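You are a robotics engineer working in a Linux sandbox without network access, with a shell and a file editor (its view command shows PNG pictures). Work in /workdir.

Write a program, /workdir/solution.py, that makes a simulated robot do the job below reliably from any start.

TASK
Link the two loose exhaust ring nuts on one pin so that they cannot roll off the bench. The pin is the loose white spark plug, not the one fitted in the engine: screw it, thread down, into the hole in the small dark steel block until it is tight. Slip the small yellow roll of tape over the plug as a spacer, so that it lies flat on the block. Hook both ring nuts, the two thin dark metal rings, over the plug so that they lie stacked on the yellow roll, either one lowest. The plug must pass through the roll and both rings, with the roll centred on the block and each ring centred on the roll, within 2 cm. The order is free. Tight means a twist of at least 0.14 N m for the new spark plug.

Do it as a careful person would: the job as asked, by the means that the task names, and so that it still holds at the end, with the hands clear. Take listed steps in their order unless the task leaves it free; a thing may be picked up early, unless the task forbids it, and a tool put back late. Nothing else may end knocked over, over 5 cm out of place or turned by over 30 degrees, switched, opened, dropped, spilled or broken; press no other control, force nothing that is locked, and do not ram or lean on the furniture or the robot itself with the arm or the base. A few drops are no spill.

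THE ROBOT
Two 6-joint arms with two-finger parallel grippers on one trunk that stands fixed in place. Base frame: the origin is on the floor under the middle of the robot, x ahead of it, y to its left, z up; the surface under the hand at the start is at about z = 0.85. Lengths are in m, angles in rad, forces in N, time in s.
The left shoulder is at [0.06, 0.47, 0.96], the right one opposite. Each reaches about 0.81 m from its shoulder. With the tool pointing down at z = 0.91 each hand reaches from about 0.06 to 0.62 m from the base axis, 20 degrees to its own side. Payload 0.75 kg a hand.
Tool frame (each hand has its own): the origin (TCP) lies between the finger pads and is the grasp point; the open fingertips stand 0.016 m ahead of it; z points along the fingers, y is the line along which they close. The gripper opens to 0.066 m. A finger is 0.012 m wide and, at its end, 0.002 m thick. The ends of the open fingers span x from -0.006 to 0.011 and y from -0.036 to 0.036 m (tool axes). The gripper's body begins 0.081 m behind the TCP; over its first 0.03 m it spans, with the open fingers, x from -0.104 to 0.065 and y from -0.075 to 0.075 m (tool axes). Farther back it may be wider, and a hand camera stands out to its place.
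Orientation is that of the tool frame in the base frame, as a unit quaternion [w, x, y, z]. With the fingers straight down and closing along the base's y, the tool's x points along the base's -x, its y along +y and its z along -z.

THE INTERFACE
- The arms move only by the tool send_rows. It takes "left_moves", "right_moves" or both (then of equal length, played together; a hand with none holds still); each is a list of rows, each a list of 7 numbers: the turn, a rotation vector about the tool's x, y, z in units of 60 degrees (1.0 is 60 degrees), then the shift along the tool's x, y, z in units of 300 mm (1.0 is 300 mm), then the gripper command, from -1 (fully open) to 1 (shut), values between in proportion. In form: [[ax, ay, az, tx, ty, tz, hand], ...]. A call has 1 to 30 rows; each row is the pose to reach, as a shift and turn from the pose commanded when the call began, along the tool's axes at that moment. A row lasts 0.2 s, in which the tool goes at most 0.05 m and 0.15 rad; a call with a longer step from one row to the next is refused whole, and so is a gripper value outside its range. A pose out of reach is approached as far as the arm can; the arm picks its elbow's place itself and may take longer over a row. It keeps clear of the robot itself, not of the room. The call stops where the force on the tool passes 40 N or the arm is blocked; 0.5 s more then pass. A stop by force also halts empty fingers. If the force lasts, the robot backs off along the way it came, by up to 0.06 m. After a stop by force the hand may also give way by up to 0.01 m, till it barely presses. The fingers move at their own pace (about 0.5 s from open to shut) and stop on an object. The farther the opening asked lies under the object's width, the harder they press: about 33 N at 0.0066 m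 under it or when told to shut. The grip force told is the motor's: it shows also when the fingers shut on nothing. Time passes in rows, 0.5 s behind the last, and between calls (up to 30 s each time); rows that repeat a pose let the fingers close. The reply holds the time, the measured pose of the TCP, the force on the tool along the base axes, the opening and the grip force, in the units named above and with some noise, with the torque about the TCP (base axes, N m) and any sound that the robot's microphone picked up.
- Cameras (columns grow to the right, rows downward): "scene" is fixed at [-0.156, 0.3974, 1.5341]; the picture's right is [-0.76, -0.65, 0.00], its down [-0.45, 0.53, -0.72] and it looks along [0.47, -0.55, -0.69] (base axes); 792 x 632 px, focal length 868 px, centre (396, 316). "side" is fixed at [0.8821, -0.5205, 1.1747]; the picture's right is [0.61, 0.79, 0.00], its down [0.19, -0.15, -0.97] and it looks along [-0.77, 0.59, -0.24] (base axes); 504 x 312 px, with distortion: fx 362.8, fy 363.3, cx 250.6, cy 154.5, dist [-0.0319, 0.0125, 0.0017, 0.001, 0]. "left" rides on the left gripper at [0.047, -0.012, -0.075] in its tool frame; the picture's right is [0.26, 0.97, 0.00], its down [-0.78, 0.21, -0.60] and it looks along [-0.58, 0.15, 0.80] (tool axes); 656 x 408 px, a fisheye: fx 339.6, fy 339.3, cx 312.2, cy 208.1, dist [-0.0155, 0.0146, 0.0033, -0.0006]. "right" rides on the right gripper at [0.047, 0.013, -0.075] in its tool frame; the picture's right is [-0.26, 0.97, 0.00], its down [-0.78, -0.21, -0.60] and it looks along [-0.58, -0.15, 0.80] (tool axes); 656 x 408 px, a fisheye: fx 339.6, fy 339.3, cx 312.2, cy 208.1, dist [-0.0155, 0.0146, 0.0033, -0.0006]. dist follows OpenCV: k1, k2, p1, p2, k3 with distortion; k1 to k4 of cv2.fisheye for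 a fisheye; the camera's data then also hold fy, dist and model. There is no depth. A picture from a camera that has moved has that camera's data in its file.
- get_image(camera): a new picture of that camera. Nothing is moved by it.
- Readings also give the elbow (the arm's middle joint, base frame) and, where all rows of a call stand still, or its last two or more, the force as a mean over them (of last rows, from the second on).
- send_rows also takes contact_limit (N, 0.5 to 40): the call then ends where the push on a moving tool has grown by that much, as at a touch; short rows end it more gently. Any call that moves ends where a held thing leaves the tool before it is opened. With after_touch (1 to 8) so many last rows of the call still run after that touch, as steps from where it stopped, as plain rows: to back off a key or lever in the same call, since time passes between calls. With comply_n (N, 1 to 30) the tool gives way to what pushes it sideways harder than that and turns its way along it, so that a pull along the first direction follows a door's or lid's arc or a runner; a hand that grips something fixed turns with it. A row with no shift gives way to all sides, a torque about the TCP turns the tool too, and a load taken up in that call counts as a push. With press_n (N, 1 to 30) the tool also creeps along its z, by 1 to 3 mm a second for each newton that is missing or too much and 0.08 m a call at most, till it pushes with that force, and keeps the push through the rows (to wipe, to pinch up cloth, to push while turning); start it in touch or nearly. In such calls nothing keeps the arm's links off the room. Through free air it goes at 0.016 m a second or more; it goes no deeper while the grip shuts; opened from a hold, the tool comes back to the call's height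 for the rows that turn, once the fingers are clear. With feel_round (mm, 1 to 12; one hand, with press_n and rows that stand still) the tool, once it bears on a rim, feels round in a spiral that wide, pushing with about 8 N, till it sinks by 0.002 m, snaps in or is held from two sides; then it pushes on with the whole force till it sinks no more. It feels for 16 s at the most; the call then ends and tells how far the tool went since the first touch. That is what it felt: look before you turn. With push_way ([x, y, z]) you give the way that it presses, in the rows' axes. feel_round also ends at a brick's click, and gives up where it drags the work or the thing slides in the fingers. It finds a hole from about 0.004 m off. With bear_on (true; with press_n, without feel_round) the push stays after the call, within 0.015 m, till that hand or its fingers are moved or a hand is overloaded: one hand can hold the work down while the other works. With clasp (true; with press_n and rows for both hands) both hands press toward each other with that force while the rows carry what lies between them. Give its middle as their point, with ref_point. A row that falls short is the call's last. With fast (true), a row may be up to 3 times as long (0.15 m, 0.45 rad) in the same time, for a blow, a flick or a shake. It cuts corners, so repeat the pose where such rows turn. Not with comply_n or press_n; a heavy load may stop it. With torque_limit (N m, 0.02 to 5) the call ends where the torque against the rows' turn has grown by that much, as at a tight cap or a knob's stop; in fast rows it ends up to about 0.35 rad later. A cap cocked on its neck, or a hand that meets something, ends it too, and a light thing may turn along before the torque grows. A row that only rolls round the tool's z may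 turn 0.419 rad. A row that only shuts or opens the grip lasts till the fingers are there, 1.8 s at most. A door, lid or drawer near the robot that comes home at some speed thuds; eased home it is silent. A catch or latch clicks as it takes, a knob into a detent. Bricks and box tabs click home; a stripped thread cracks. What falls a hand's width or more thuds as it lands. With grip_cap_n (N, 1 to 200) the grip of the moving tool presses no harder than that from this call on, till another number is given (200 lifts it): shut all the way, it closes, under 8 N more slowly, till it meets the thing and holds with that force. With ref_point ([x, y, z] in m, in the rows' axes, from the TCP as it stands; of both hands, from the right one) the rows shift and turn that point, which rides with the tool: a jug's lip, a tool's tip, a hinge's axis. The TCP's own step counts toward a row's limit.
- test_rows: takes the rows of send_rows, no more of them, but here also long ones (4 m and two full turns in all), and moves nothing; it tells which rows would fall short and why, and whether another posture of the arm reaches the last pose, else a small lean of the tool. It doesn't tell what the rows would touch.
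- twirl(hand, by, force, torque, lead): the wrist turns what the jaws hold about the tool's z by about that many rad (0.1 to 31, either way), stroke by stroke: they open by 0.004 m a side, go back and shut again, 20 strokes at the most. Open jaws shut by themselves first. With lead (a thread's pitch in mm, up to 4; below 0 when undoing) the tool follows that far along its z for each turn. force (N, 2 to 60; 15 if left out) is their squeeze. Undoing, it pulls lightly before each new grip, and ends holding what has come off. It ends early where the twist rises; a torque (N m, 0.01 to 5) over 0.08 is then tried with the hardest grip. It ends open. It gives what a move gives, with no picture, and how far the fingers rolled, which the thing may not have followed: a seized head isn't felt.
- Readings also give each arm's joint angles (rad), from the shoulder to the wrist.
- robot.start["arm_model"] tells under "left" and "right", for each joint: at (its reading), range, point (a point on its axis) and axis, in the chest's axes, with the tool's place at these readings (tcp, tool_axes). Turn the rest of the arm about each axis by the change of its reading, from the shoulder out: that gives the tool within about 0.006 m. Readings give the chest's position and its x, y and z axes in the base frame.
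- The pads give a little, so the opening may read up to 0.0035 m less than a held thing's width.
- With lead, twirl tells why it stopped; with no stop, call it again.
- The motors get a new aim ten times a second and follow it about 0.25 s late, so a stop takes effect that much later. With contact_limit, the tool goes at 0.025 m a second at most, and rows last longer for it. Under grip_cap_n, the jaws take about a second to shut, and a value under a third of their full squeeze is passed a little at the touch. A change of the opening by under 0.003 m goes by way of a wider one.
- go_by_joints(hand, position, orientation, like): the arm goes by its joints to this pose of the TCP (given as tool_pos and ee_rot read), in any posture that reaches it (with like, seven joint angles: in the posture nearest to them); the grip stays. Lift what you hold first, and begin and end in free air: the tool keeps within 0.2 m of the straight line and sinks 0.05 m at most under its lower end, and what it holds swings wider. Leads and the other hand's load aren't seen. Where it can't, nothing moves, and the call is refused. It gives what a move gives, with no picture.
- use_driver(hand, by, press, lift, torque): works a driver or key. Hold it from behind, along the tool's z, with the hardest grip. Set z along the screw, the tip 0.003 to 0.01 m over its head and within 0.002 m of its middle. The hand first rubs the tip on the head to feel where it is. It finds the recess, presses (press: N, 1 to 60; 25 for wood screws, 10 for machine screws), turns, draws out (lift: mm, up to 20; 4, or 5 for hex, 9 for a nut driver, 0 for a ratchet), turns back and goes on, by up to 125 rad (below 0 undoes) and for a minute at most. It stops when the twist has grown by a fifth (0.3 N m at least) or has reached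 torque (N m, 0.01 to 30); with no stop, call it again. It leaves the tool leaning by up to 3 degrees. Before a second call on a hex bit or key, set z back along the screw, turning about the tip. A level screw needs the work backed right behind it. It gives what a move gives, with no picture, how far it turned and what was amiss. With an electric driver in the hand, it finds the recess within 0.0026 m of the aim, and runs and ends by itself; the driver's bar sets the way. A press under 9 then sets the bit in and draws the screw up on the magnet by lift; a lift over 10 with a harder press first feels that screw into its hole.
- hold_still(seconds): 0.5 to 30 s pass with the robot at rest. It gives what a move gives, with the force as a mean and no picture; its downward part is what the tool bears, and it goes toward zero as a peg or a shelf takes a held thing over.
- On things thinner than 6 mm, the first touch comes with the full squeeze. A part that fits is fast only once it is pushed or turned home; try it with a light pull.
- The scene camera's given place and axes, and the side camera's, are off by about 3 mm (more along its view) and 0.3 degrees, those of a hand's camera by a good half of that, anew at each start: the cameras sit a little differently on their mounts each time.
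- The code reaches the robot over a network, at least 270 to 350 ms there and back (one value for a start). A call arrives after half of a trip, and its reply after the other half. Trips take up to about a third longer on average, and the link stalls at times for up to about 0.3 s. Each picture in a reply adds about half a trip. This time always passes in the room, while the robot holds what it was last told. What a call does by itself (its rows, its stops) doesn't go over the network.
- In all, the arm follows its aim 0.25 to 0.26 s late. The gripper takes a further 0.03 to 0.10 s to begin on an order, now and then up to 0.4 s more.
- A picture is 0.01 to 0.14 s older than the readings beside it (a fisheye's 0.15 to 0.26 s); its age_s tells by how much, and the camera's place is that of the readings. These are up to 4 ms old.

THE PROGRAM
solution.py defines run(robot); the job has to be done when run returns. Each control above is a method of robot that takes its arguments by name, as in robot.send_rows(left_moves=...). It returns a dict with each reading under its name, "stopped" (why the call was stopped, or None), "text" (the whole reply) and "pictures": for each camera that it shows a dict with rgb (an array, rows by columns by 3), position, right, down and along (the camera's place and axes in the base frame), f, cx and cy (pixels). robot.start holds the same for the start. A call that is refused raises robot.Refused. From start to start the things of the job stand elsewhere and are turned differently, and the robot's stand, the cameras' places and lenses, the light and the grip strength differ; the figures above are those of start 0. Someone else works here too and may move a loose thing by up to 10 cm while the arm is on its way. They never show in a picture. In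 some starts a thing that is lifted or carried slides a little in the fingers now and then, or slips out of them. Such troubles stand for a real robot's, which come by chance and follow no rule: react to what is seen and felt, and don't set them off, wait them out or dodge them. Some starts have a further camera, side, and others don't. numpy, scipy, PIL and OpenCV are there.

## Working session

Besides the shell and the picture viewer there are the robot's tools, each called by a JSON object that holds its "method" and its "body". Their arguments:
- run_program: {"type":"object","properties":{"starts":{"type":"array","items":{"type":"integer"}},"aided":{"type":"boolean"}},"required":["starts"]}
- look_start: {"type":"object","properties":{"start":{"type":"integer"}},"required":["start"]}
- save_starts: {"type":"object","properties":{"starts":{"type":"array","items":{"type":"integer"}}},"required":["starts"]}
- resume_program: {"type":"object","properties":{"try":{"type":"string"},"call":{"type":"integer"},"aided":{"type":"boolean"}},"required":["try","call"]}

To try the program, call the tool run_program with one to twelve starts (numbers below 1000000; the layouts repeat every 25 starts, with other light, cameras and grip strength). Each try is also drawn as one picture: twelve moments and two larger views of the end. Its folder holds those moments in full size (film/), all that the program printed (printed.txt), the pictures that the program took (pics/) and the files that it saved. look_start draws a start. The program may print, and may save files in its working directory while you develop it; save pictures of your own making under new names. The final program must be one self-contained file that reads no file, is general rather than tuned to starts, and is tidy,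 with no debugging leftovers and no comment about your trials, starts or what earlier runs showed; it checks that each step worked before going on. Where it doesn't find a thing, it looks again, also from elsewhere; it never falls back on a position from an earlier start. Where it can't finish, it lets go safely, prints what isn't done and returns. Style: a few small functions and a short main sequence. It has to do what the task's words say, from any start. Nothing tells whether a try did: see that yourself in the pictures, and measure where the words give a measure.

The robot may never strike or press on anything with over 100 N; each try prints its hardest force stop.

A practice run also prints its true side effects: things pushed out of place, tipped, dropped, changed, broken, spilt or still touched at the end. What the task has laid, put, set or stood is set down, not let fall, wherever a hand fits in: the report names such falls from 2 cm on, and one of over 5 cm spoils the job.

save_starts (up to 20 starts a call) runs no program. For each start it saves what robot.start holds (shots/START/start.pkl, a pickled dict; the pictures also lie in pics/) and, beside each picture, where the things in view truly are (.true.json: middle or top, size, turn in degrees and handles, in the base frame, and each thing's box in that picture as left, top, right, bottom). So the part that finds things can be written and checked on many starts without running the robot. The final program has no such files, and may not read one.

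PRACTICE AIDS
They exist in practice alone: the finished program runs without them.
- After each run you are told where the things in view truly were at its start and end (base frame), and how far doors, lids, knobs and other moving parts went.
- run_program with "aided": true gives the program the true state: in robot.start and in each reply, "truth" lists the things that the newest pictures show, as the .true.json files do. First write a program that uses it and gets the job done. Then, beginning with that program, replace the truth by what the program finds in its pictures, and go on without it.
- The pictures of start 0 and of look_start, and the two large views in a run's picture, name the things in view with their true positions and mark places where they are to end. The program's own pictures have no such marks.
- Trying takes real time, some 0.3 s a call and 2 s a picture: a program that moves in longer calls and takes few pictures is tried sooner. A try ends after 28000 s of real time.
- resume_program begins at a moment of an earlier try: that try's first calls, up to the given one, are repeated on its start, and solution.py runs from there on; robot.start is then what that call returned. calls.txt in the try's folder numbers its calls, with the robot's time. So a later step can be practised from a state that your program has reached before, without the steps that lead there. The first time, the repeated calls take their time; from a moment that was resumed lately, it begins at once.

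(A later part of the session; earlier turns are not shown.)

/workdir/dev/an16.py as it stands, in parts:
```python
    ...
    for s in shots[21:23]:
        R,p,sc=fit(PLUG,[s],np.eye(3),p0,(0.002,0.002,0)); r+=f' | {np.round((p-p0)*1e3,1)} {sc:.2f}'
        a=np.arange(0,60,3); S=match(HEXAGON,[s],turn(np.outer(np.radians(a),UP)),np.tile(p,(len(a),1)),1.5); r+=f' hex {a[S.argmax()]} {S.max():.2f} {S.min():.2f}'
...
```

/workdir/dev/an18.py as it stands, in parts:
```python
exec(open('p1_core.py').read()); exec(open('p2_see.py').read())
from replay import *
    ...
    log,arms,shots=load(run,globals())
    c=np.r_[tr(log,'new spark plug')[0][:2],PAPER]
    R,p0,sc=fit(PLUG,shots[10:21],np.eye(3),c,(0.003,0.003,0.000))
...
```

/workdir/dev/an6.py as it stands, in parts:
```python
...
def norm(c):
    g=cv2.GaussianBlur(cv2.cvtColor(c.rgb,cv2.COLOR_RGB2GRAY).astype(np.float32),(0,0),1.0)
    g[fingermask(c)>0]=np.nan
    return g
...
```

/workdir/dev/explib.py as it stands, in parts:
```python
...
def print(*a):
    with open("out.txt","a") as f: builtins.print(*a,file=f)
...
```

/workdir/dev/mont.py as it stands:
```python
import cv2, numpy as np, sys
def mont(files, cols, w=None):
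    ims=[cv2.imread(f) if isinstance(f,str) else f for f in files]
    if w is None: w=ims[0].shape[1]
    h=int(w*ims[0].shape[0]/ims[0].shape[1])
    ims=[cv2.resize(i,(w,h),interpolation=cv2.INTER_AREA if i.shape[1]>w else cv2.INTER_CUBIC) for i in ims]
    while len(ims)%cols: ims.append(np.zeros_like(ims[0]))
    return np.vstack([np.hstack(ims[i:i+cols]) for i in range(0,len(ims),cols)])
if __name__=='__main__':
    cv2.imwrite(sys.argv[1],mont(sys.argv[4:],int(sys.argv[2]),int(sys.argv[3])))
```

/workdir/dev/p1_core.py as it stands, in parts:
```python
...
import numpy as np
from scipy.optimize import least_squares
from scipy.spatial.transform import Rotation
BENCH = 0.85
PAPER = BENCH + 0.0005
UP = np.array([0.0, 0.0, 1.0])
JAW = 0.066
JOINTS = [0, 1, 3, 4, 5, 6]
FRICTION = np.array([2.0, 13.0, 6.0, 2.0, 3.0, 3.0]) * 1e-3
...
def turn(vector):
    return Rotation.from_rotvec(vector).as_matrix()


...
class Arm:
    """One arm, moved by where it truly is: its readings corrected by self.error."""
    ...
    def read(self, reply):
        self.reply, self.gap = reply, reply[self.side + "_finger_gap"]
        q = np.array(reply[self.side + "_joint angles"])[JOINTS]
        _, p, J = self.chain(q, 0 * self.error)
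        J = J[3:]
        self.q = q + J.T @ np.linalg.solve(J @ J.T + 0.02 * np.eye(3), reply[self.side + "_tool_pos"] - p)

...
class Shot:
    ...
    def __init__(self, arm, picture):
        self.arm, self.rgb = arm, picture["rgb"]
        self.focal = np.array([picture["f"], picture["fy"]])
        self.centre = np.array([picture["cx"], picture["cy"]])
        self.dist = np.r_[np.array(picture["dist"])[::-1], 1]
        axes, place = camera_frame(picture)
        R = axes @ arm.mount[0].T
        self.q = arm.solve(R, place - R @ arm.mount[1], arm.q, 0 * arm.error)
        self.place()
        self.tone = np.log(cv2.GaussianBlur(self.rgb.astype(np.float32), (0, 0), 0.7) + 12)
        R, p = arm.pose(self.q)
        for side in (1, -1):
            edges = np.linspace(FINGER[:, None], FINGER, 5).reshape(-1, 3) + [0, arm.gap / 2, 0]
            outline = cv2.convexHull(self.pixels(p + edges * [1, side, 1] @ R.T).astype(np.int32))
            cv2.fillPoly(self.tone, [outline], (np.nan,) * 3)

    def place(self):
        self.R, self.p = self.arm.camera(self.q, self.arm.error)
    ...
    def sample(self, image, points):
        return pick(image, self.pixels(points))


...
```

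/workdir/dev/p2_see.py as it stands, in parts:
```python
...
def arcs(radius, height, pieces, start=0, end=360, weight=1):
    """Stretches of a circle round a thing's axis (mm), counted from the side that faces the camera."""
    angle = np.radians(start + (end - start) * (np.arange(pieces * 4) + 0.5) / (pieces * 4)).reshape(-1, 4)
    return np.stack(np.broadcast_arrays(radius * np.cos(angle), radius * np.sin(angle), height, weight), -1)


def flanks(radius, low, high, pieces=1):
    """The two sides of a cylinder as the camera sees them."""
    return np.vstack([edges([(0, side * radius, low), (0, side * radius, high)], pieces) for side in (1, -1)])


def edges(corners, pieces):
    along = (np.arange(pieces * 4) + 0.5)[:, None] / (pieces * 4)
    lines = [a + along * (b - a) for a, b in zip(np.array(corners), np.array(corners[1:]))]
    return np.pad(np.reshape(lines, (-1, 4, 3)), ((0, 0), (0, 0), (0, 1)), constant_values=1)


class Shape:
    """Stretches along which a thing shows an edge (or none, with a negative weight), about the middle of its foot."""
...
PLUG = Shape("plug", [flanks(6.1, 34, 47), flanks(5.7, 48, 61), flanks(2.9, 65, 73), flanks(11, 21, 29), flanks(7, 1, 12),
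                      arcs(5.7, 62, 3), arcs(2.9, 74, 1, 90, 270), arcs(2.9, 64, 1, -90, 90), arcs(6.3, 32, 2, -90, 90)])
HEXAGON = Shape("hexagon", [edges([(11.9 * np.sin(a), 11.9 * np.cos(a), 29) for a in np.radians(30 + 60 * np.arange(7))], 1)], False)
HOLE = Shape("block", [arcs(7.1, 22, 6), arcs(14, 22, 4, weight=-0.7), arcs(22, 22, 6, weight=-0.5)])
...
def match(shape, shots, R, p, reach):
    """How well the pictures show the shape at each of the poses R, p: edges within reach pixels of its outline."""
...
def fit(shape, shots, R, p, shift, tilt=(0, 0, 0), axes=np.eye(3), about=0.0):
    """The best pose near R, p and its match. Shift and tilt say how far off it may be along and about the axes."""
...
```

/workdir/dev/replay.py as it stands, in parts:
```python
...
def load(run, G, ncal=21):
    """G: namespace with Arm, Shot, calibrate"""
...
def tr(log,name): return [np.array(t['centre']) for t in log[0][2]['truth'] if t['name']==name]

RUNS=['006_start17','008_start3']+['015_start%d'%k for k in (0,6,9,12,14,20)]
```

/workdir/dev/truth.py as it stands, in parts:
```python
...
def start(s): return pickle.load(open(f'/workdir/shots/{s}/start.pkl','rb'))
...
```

View /workdir/dev/m1.png

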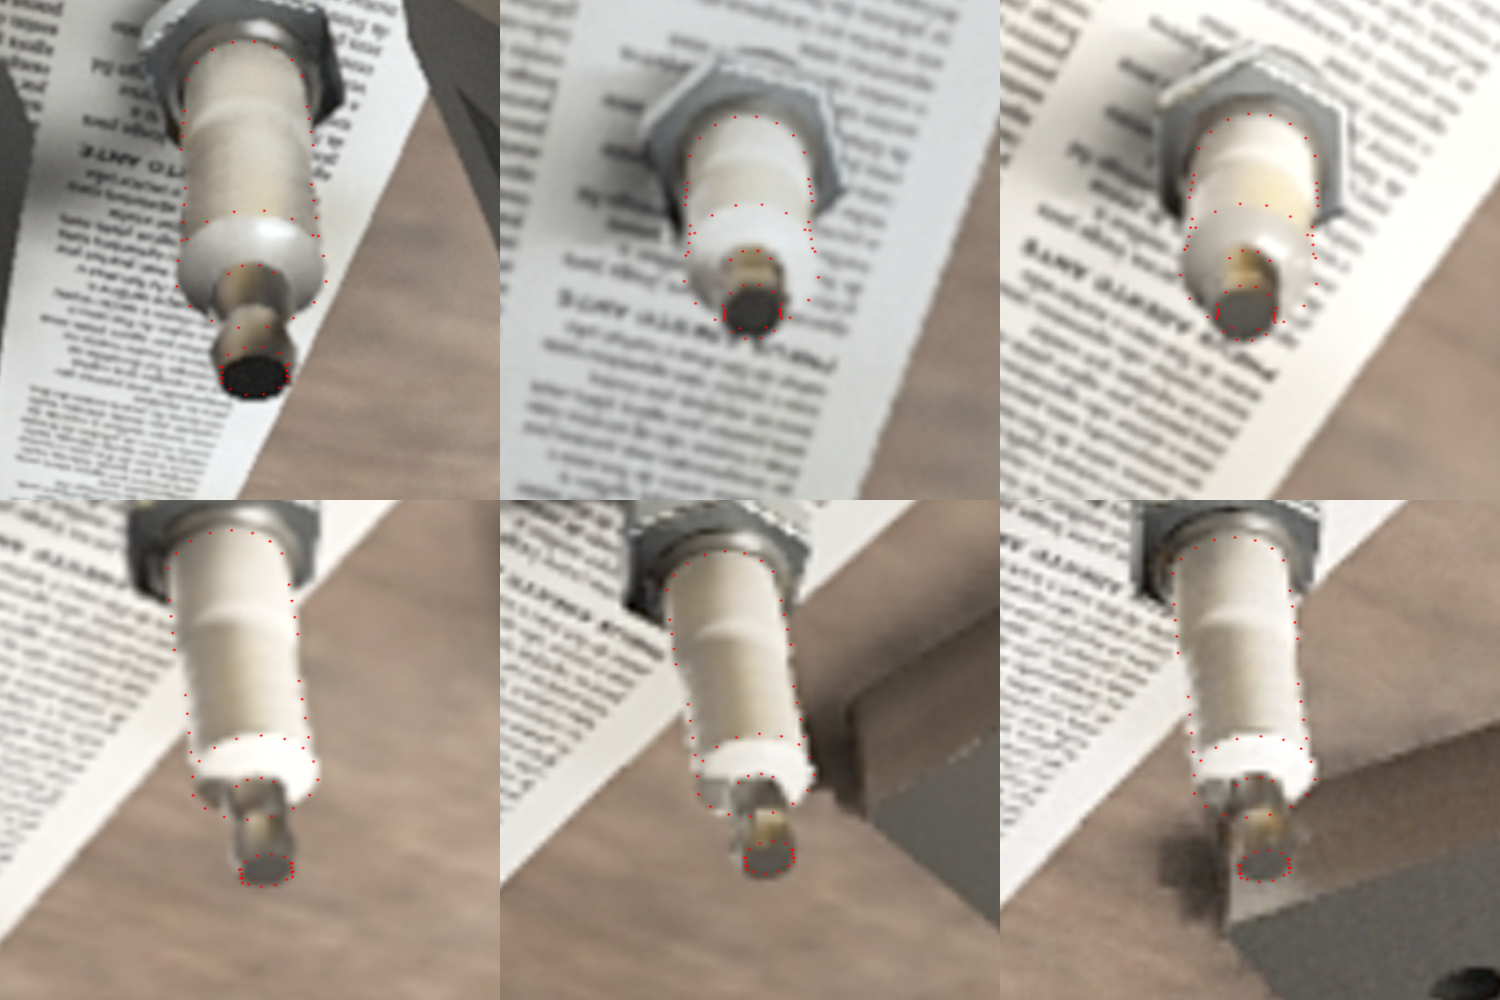

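```bash
cd /workdir/dev; python3 - <<'EOF'
s=open('p2_see.py').read()
a=s.index('PLUG = '); b=s.index('HEXAGON = ')
s=s[:a]+'''PLUG = Shape("plug", [flanks(7, 1, 12), flanks(11, 21, 29), arcs(6.3, 33.4, 2, -80, 80), flanks(6.2, 35, 45), flanks(5.5, 49, 59),
                      arcs(5.6, 61.7, 4), arcs(2.3, 63.7, 1, -70, 70), flanks(2.9, 69, 71), arcs(2.3, 73, 3)])
'''+s[b:]
open('p2_see.py','w').write(s)
EOF
cat > an19.py <<'EOF'
exec(open('p1_core.py').read()); exec(open('p2_see.py').read())
from replay import *
import time,warnings; warnings.simplefilter('ignore')
V=[]
for run in RUNS[1:]:
    log,arms,shots=load(run,globals())
    c=np.r_[tr(log,'new spark plug')[0][:2],PAPER]
    R,p0,sc=fit(PLUG,shots[10:21],np.eye(3),c,(0.003,0.003,0.000)); r=f'{run} {sc:.2f}'
    for s in shots[21:23]:
        R,p,sc=fit(PLUG,[s],np.eye(3),p0,(0.002,0.002,0)); r+=f' | {np.round((p-p0)*1e3,1)} {sc:.2f}'; V.append((s,p))
    print(r)
def hexa(r,z): return Shape("hexagon", [edges([(r * np.cos(a), r * np.sin(a), z) for a in np.radians(30 + 60 * np.arange(7))], 1)], False)
for z in np.arange(20,32,1.):
    print(z,[round(float(np.mean([match(hexa(r,z),[s],np.eye(3),p[None],1.2)[0] for s,p in V])),2) for r in (10.5,11,11.5,12,12.5)])
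a=np.arange(-30,30,3)
for r,z in ((11.9,29),(11.9,28),(11.5,29)):
  print([a[match(hexa(r,z),[s],turn(np.outer(np.radians(a),UP)),np.tile(p,(len(a),1)),1.2).argmax()].item() for s,p in V])
EOF
python3 an19.py
```

```text
008_start3 0.50 | [0.1 0.6 0. ] 0.37 | [-0.   0.3  0. ] 0.39
015_start0 0.42 | [0.3 0.1 0. ] 0.35 | [0.4 1.  0. ] 0.37
015_start6 0.47 | [-0.1  0.3  0. ] 0.36 | [-0.8  0.2  0. ] 0.41
015_start9 0.49 | [0.1 0.2 0. ] 0.41 | [0.4 0.5 0. ] 0.41
015_start12 0.46 | [ 0.1 -0.3  0. ] 0.38 | [ 0.1 -0.3  0. ] 0.38
015_start14 0.45 | [-0.  -0.2  0. ] 0.39 | [-0.5 -0.4  0. ] 0.35
015_start20 0.48 | [-0.2  0.   0. ] 0.37 | [-1.  -0.2  0. ] 0.39
20.0 [0.2, 0.23, 0.24, 0.25, 0.24]
21.0 [0.21, 0.21, 0.23, 0.25, 0.23]
22.0 [0.21, 0.22, 0.22, 0.24, 0.24]
23.0 [0.22, 0.23, 0.22, 0.22, 0.25]
24.0 [0.23, 0.24, 0.23, 0.21, 0.25]
25.0 [0.26, 0.25, 0.24, 0.22, 0.25]
26.0 [0.29, 0.28, 0.25, 0.26, 0.25]
27.0 [0.31, 0.3, 0.3, 0.3, 0.25]
28.0 [0.31, 0.33, 0.34, 0.33, 0.25]
29.0 [0.32, 0.38, 0.37, 0.32, 0.26]
30.0 [0.33, 0.39, 0.37, 0.29, 0.26]
31.0 [0.34, 0.36, 0.34, 0.29, 0.26]
[9, -3, 15, -6, 15, 15, -6, 15, 15, -6, -3, 15, 15, -6]
[6, 0, 12, -6, 12, 12, -9, 15, 15, -3, -3, 12, -3, 12]
[3, -3, 12, -6, 0, 15, -6, 3, 15, -6, 0, 15, 0, 9]
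```

```bash
cd /workdir/dev; cat > an20.py <<'EOF'
exec(open('p1_core.py').read()); exec(open('p2_see.py').read())
from replay import *
from mont import mont
import time,warnings; warnings.simplefilter('ignore')
log,arms,shots=load(sys.argv[1],globals())
cv2.imwrite('m1.png',mont([(255*(s.rgb[...,::-1]/255)**0.7).astype(np.uint8) for s in shots[:21]],4,400))
EOF
python3 an20.py 015_start9
```

```text
(no output)
```

View /workdir/dev/m1.png

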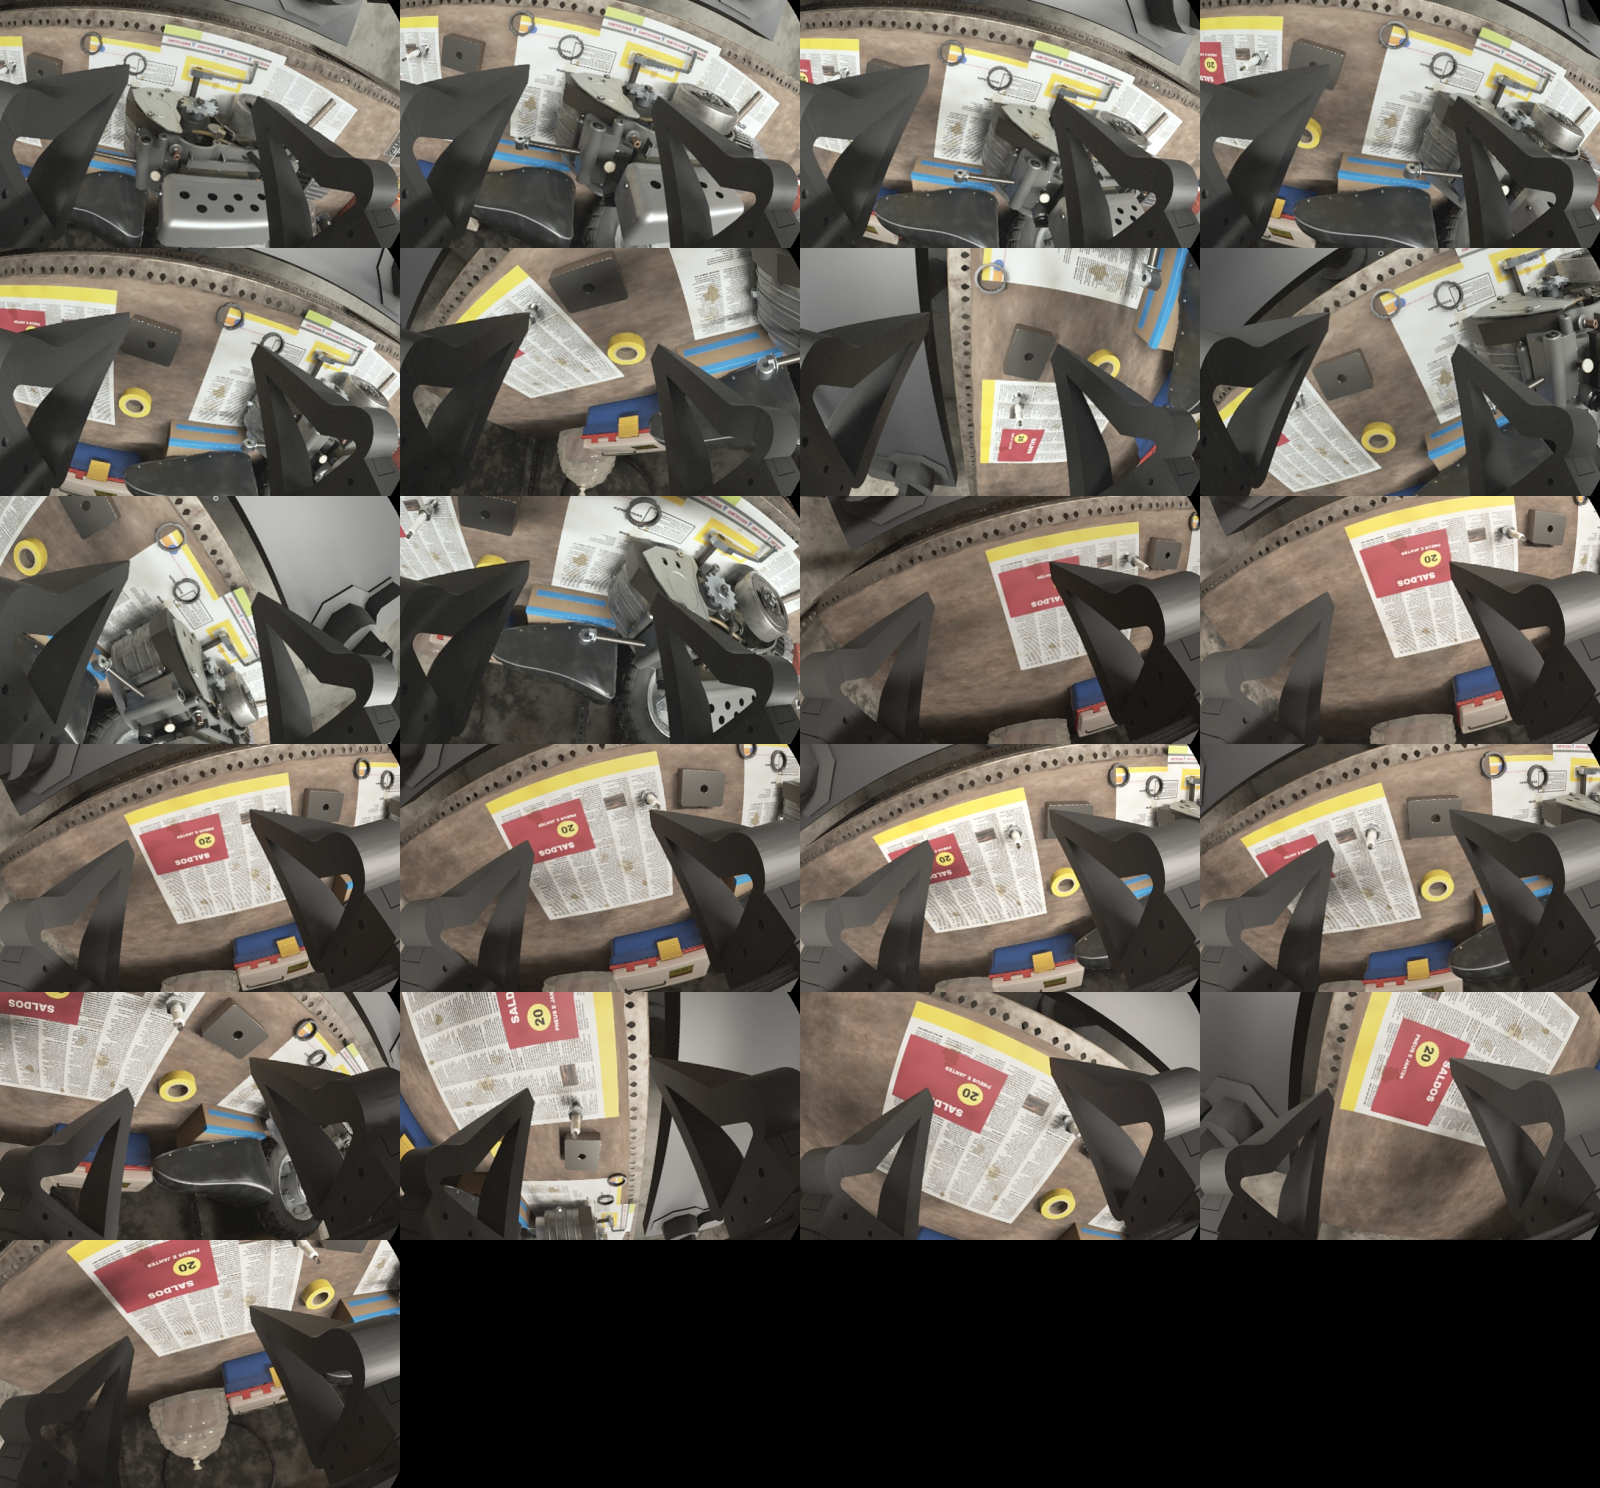

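```bash
cd /workdir/dev; cat > p3_map.py <<'EOF'


# ---------------------------------------------------------------- what stands on the bench

def surface_points(shot, others):
    """Points of the surfaces in a picture: at the depths where the other pictures clearly show the same."""
    slopes = np.stack(np.meshgrid(np.arange(-0.95, 0.95, 0.007), np.arange(-0.6, 0.6, 0.007)), -1)
    angle = np.linalg.norm(slopes, axis=-1, keepdims=True)
    rays = (np.dstack([slopes * np.sinc(angle / np.pi), np.cos(angle)]) @ shot.R.T).astype(np.float32)
    depths = 1 / np.linspace(1 / 0.1, 1 / 0.6, 80)

    def mean(image):
        return cv2.GaussianBlur(image, (7, 7), 3)

    a = shot.sample(shot.grey, shot.p + rays)
    scores = []
    for depth in depths:
        views = [other.sample(other.grey, shot.p + rays * depth) for other in others]
        alike = [(mean(a * b) - mean(a) * mean(b)) / np.sqrt((mean(a * a) - mean(a) ** 2 + 5e-4) * (mean(b * b) - mean(b) ** 2 + 5e-4))
                 for b in views]
        scores.append(np.sort(np.nan_to_num(alike), 0)[-2:].mean(0))
    best = np.argmax(scores, 0)
    rival = np.where(abs(np.arange(len(depths))[:, None, None] - best) > 3, scores, 0).max(0)
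    clear = np.max(scores, 0) > np.maximum(0.7, rival + 0.15)
    return (shot.p + rays * depths[best][..., None])[clear]
EOF
sed -i 's/^        R, p = arm.pose(self.q)$/        R, p = arm.pose(self.q)/' p1_core.py
python3 - <<'EOF'
s=open('p1_core.py').read()
s=s.replace("""            cv2.fillPoly(self.tone, [outline], (np.nan,) * 3)
""","""            cv2.fillPoly(self.tone, [outline], (np.nan,) * 3)
        self.grey = self.tone.mean(-1)
""")
open('p1_core.py','w').write(s)
EOF
cat > an21.py <<'EOF'
exec(open('p1_core.py').read()); exec(open('p2_see.py').read()); exec(open('p3_map.py').read())
from replay import *
from mont import mont
import time,warnings; warnings.simplefilter('ignore')
for run in sys.argv[1:]:
    log,arms,shots=load(run,globals()); shots=shots[:21]
    t=time.time(); P=[]
    for i,s in enumerate(shots):
        others=sorted((o for o in shots if np.linalg.norm(o.p-s.p)>0.03),key=lambda o:np.linalg.norm(o.p-s.p)+0.05*np.linalg.norm(o.R[:,2]-s.R[:,2]))[:4]
        P.append(surface_points(s,others))
    print(time.time()-t,[len(p) for p in P]); pickle.dump((P,tr(log,'new spark plug')[0]),open(f'pts_{run}.pkl','wb'))
EOF
python3 an21.py 015_start9 & python3 an21.py 015_start0; wait
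cat > an22.py <<'EOF'
import pickle,cv2,numpy as np,sys
from mont import mont
def show(H,c,step):
    im=cv2.applyColorMap(np.clip((H-0.84)/0.28*255,0,255).astype(np.uint8),cv2.COLORMAP_JET); im[H<0.8]=0
    return cv2.resize(im[::-1],None,fx=step*1000,fy=step*1000,interpolation=cv2.INTER_NEAREST)
if __name__=='__main__':
  ims=[]
  for run in sys.argv[1:]:
    Ps,c=pickle.load(open(f'pts_{run}.pkl','rb')); step=0.005; Hs=[]
    for P in Ps:
        H=np.zeros((180,120),np.float32); i=((P[:,1]+0.4)/step).astype(int); j=((P[:,0]-0.2)/step).astype(int); ok=(i>=0)&(i<180)&(j>=0)&(j<120)
        np.maximum.at(H,(i[ok],j[ok]),P[ok,2]); Hs.append(H)
    ims+=[show(np.max(Hs,0),c,step),show(np.sort(Hs,0)[-2],c,step)]
  cv2.imwrite('m1.png',mont(ims,4,450))
EOF
python3 an22.py 015_start9 015_start0
```

```text
23.6876802444458 [10970, 12673, 13084, 13229, 12864, 5663, 7183, 11425, 9079, 8441, 10489, 13595, 12414, 14199, 12591, 13212, 6480, 7352, 10909, 6972, 11188]
24.660321474075317 [10680, 13752, 13363, 14354, 13958, 6431, 7959, 11573, 10390, 8752, 10997, 13376, 12668, 14432, 12045, 14577, 6875, 8258, 11807, 8075, 8574]
```

View /workdir/dev/m1.png

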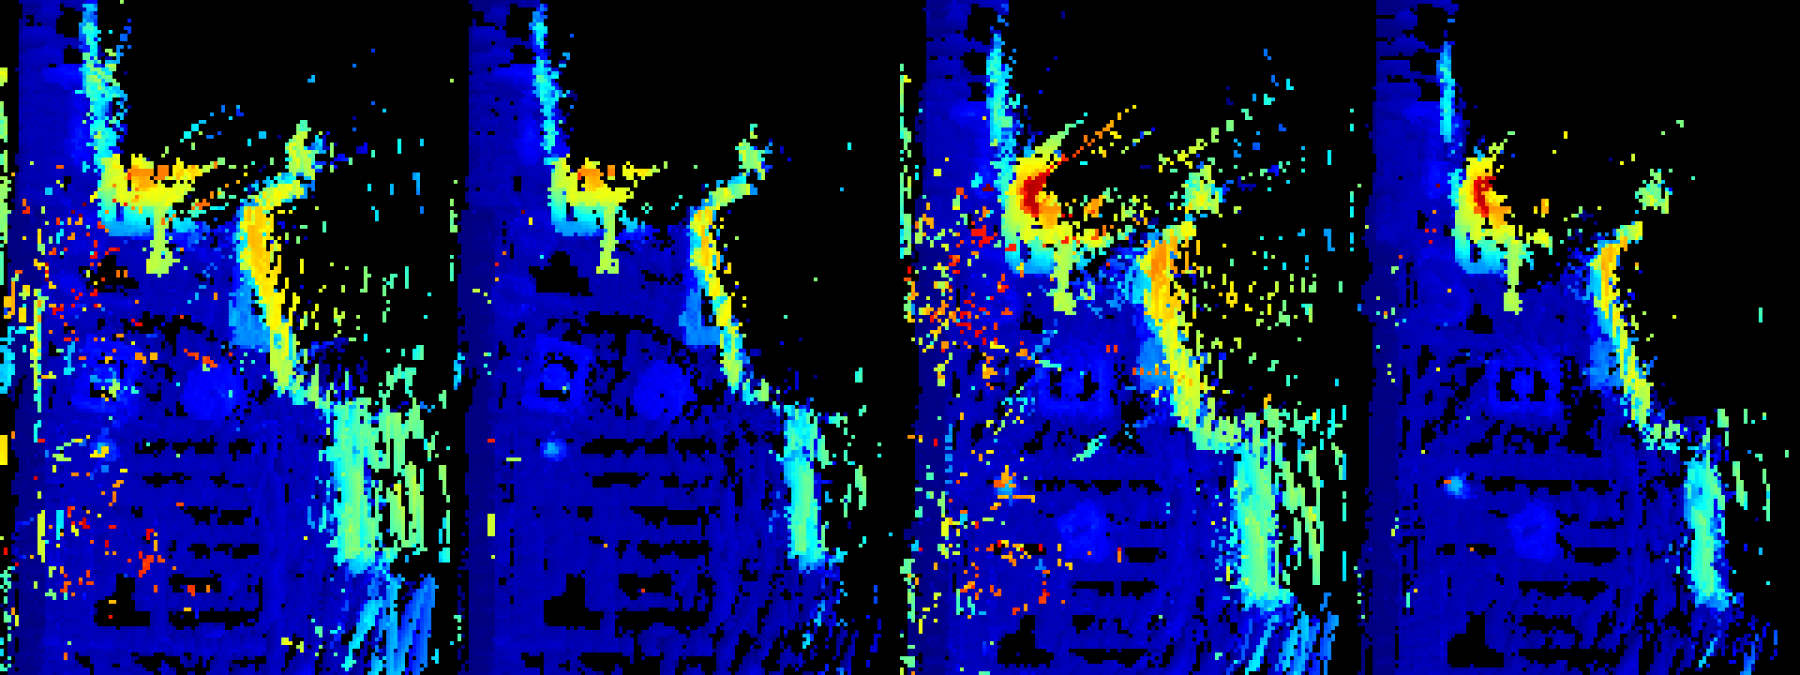

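```bash
cd /workdir/dev; cat > p3_map.py <<'EOF'


# ---------------------------------------------------------------- what stands on the bench

def surface_points(shot, shots):
    """Points of the surfaces in a picture: at the depths where the nearest other pictures clearly show the same."""
    others = sorted((s for s in shots if np.linalg.norm(s.p - shot.p) > 0.03), key=lambda s: np.linalg.norm(s.p - shot.p))[:4]
    slopes = np.stack(np.meshgrid(np.arange(-0.95, 0.95, 0.008), np.arange(-0.6, 0.6, 0.008)), -1)
    angle = np.linalg.norm(slopes, axis=-1, keepdims=True)
    rays = np.dstack([slopes * np.sinc(angle / np.pi), np.cos(angle)]) @ shot.R.T
    depths = 1 / np.linspace(1 / 0.1, 1 / 0.6, 80)

    def mean(image):
        return cv2.GaussianBlur(image, (7, 7), 3)

    def patches(view, depth):
        image = view.sample(view.grey, shot.p + rays * depth)
        return image, mean(image), np.sqrt(mean(image ** 2) - mean(image) ** 2 + 5e-4)

    own, own_mean, own_spread = patches(shot, 1)
    scores = []
    for depth in depths:
        alike = [(mean(own * image) - own_mean * level) / (own_spread * spread)
                 for image, level, spread in (patches(other, depth) for other in others)]
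        scores.append(np.sort(np.nan_to_num(alike), 0)[-2:].mean(0))
    best = np.argmax(scores, 0)
    rival = np.where(abs(np.arange(len(depths))[:, None, None] - best) > 3, scores, 0).max(0)
    clear = np.max(scores, 0) > np.maximum(0.7, rival + 0.15)
    return (shot.p + rays * depths[best][..., None])[clear]


def height_map(clouds):
    """Heights over the cells of ROOM from points that several pictures agree on; hidden parts count as tall."""
    votes = sum(np.histogramdd(points, ROOM)[0] > 0 for points in clouds)
    pieces = ndimage.label(votes > 1, np.ones((3, 3, 3)))[0]
    solid = (votes > 1) & (np.bincount(pieces.ravel())[pieces] > 12)
    heights = (solid * (ROOM[2][1:] - CELL / 2)).max(-1)
    away, nearest = ndimage.distance_transform_edt(heights == 0, CELL, return_indices=True)
    heights = heights[tuple(nearest)]
    return np.where(heights > BENCH + 0.04, np.minimum(heights + 2 * away, ROOM[2][-8]), heights)
EOF
cat > an21.py <<'EOF'
exec(open('p1_core.py').read()); exec(open('p2_see.py').read()); exec(open('p3_map.py').read())
from replay import *
import time,warnings; warnings.simplefilter('ignore')
for run in sys.argv[1:]:
    log,arms,shots=load(run,globals()); shots=shots[:21]
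    t=time.time(); P=[surface_points(s,shots) for s in shots]
    print(time.time()-t,sum(len(p) for p in P)); pickle.dump((P,[c for n in('new spark plug','spark plug stand','insulating tape','exhaust ring nut') for c in tr(log,n)]),open(f'pts_{run}.pkl','wb'))
EOF
python3 - <<'EOF'
s=open('p1_core.py').read()
s=s.replace("from scipy.optimize","from scipy import ndimage\nfrom scipy.optimize").replace("JAW = 0.066\n","CELL = 0.006\nROOM = [np.arange(low, high, CELL) for low, high in ((0.15, 0.78), (-0.5, 0.55), (0.835, 1.17))]\nJAW = 0.066\n")
open('p1_core.py','w').write(s)
EOF
export OMP_NUM_THREADS=1
python3 an21.py 015_start9 015_start6 015_start12 006_start17 & python3 an21.py 015_start0 015_start14 015_start20 008_start3; wait
cat > an22.py <<'EOF'
exec(open('p1_core.py').read()); exec(open('p2_see.py').read()); exec(open('p3_map.py').read())
from replay import *
from mont import mont
def show(H,C=()):
    im=cv2.applyColorMap(np.clip((H.T-0.84)/0.3*255,0,255).astype(np.uint8),cv2.COLORMAP_JET)
    im=cv2.resize(im,None,fx=4,fy=4,interpolation=cv2.INTER_NEAREST)
    for c in C: cv2.circle(im,(int((c[0]-0.15)/CELL*4),int((c[1]+0.5)/CELL*4)),12,(255,255,255))
    return im[::-1][40:-100]
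if __name__=='__main__':
  ims=[]
  for run in RUNS:
    Ps,c=pickle.load(open(f'pts_{run}.pkl','rb')); ims.append(show(height_map(Ps),c))
  cv2.imwrite('m1.png',mont(ims,4))
EOF
python3 an22.py
```

```text
16.92182755470276 174710
16.67549204826355 163841
17.739915132522583 173956
16.31772255897522 176700
17.8864529132843 172198
17.520529985427856 177717
18.15255904197693 166972
16.709855318069458 167129
```

View /workdir/dev/m1.png

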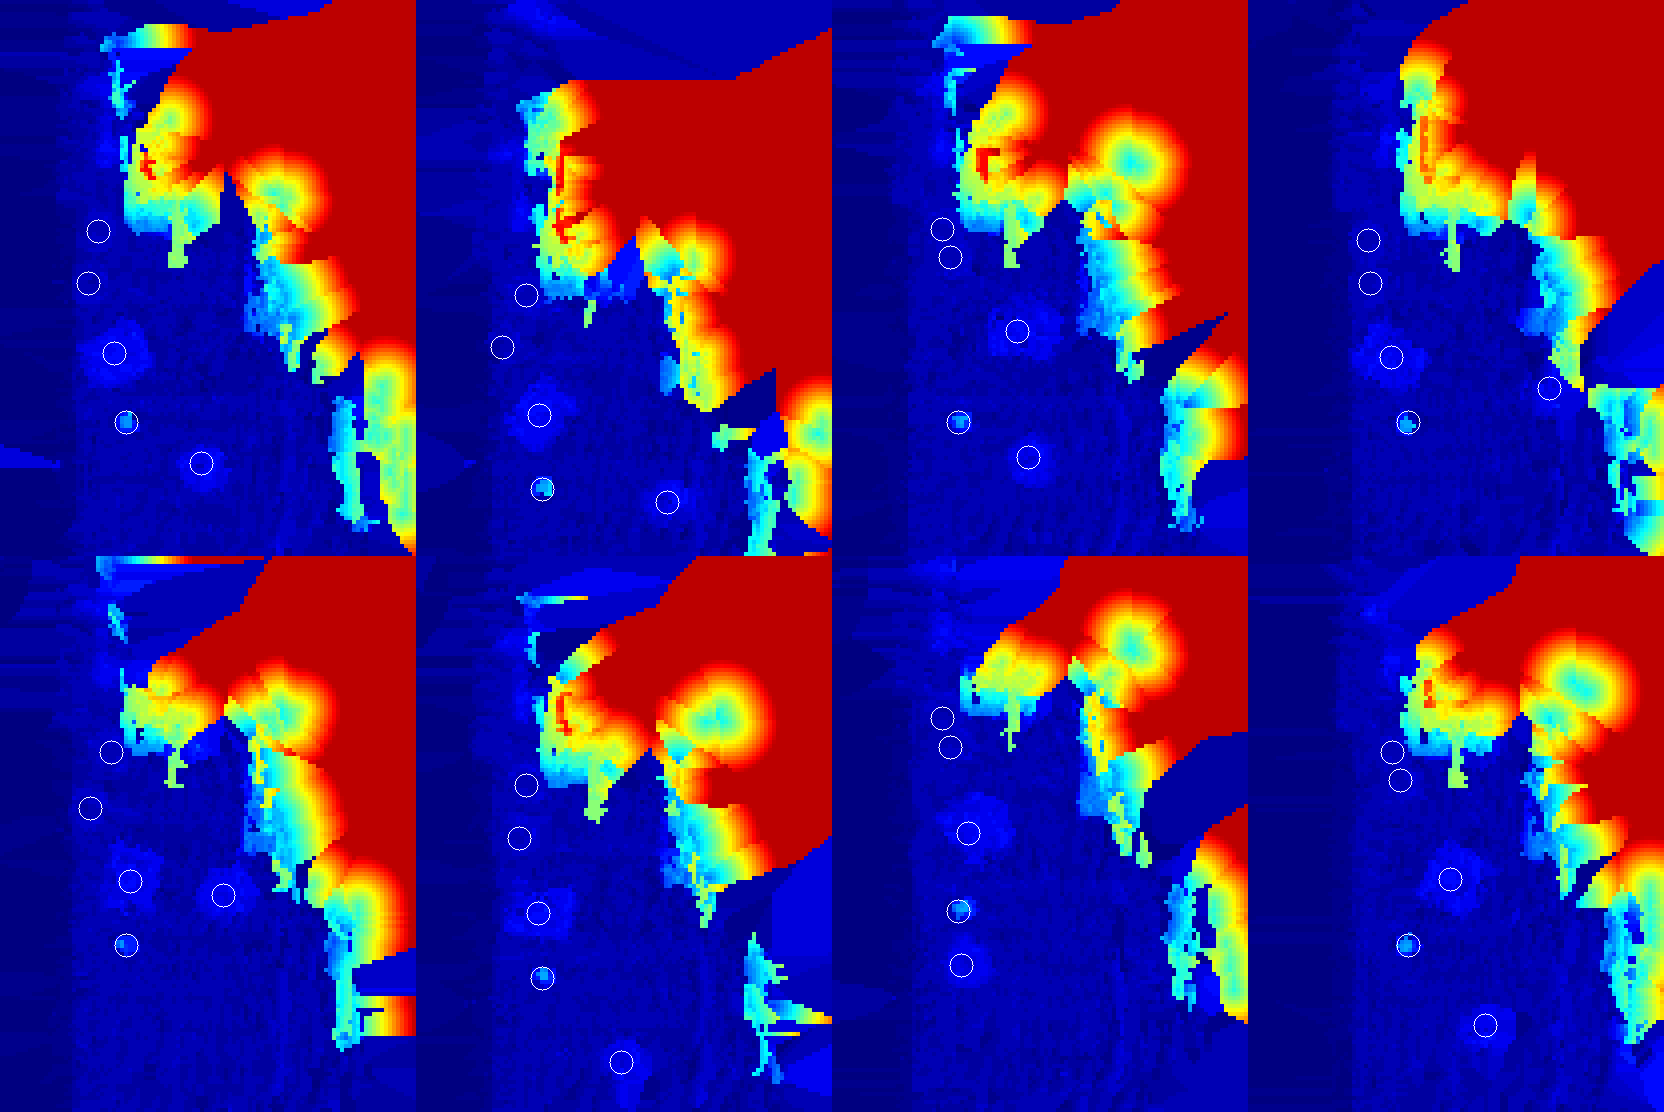

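```bash
cd /workdir/dev; python3 - <<'EOF'
s=open('p3_map.py').read()
a=s.index('    votes = sum'); b=s.index('    heights = (solid')
s=s[:a]+'''    seen = [np.histogramdd(points, ROOM)[0] > 0 for points in clouds]
    agreed = np.any(seen, 0) & (sum(ndimage.binary_dilation(cells) for cells in seen) > 1)
    pieces = ndimage.label(agreed, np.ones((3, 3, 3)))[0]
    solid = agreed & (np.bincount(pieces.ravel())[pieces] > 40)
'''+s[b:]
open('p3_map.py','w').write(s)
EOF
python3 an22.py
```

```text
(no output)
```

View /workdir/dev/m1.png

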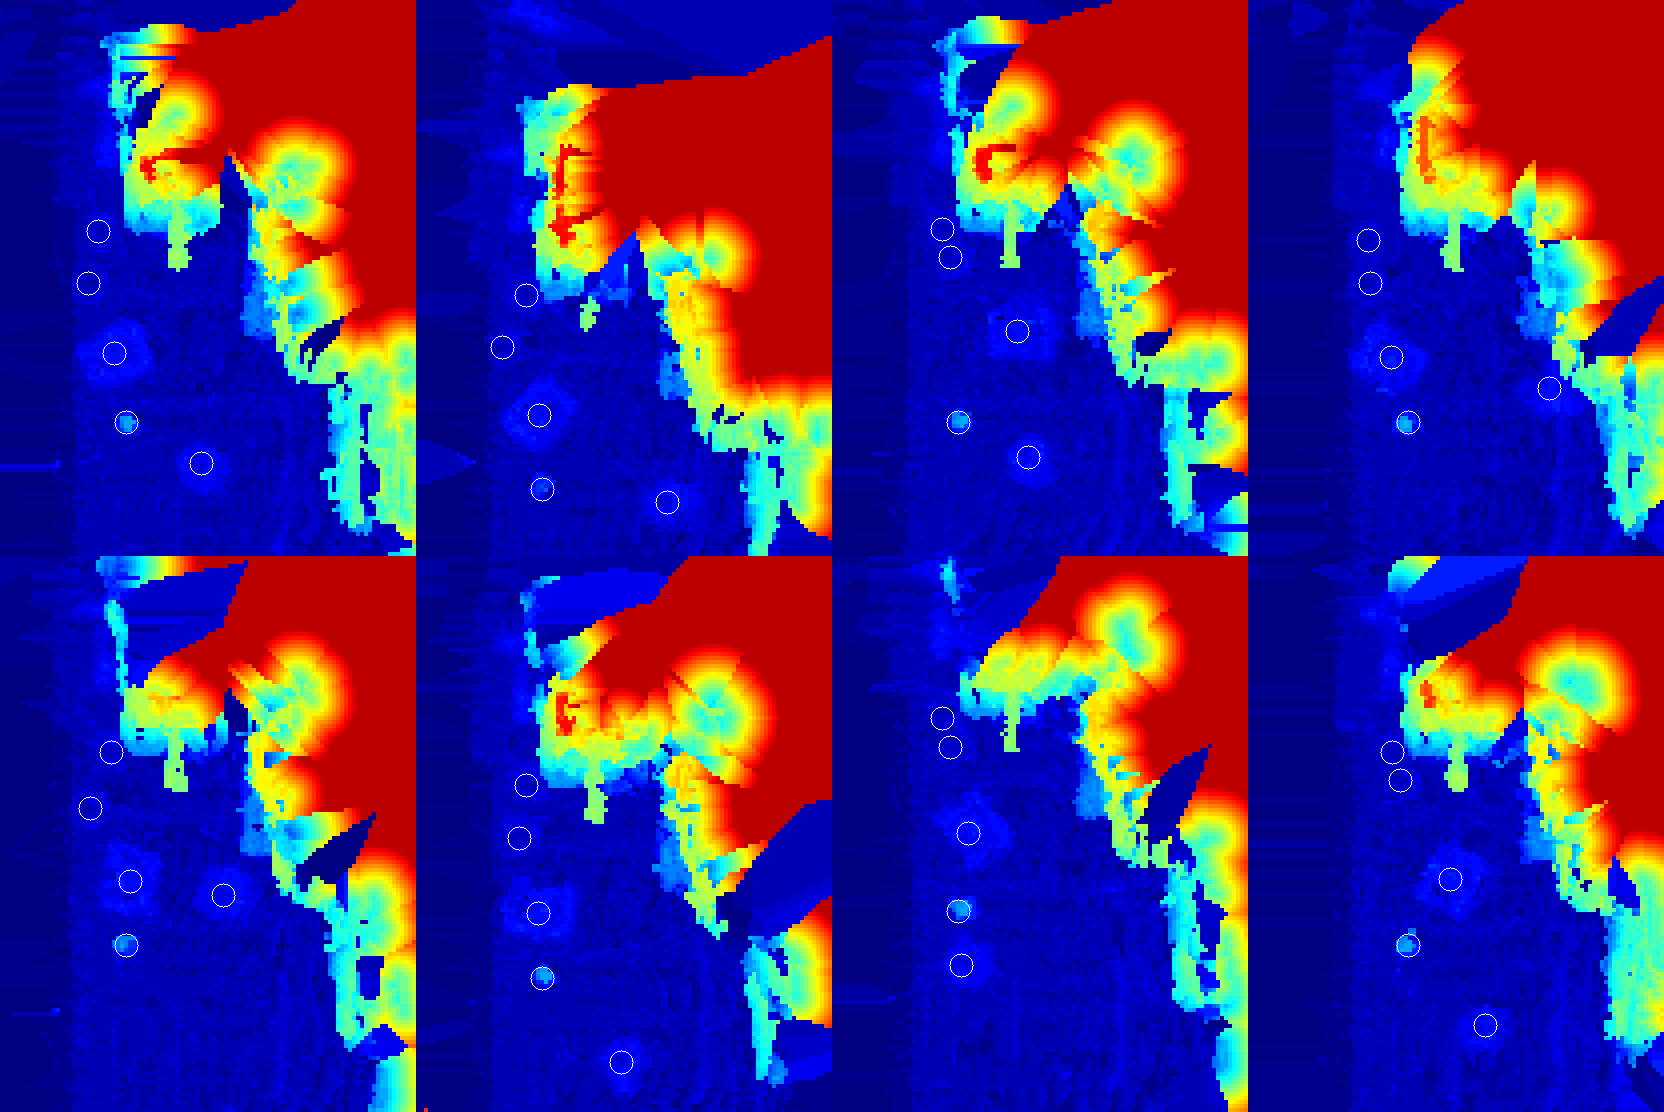

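```bash
cd /workdir/dev; cat > an23.py <<'EOF'
exec(open('p1_core.py').read())
from replay import *
log=pickle.load(open('../runs/015_start0/log.pkl','rb'))
class R: start=log[0][2]
for s in('left','right'):
    a=Arm(R,s); print(a.at,a.range.tolist()); print(a.axes,a.points,a.tcp)
im=cv2.cvtColor(R.start['pictures']['side']['rgb'],cv2.COLOR_RGB2BGR)
cv2.imwrite('m1.png',cv2.resize((255*(im/255)**0.6).astype(np.uint8),None,fx=2.5,fy=2.5,interpolation=cv2.INTER_CUBIC))
EOF
python3 an23.py
```

```text
[1.0626 0.3852 0.9063 0.0016 1.8619 1.0606] [[-3.05433, 3.05433], [-1.81514, 1.22173], [0.03491, 3.10669], [-3.05433, 3.05433], [-1.8326, 2.19911], [-3.05433, 3.05433]]
[[ 0.      0.     -1.    ]
 [ 0.8736  0.4866  0.    ]
 [ 0.8736  0.4866  0.    ]
 [-0.4678  0.8398 -0.2757]
 [ 0.8738  0.4863 -0.0015]
 [ 0.0071 -0.0096  0.9999]] [[0.0601 0.4699 0.912 ]
 [0.0601 0.4699 0.9601]
 [0.1418 0.3232 1.2157]
 [0.2354 0.1553 1.2709]
 [0.2821 0.0713 1.2984]
 [0.2814 0.0723 1.1937]] [0.2808 0.0732 1.0987]
[ 1.0442  0.1969  1.1184 -0.0024  1.8371  1.0425] [[-3.05433, 3.05433], [-1.81514, 1.22173], [0.03491, 3.10669], [-3.05433, 3.05433], [-1.8326, 2.19911], [-3.05433, 3.05433]]
[[ 0.      0.      1.    ]
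 [-0.8646  0.5025  0.    ]
 [-0.8646  0.5025  0.    ]
 [ 0.4862  0.8365  0.2526]
 [-0.8642  0.5031 -0.0024]
 [-0.0035 -0.0106 -0.9999]] [[ 0.0601 -0.4701  0.9121]
 [ 0.0601 -0.4701  0.9601]
 [ 0.1189 -0.3689  1.2427]
 [ 0.2162 -0.2016  1.2932]
 [ 0.2648 -0.1179  1.3184]
 [ 0.2645 -0.119   1.2137]] [ 0.2642 -0.12    1.1187]
```

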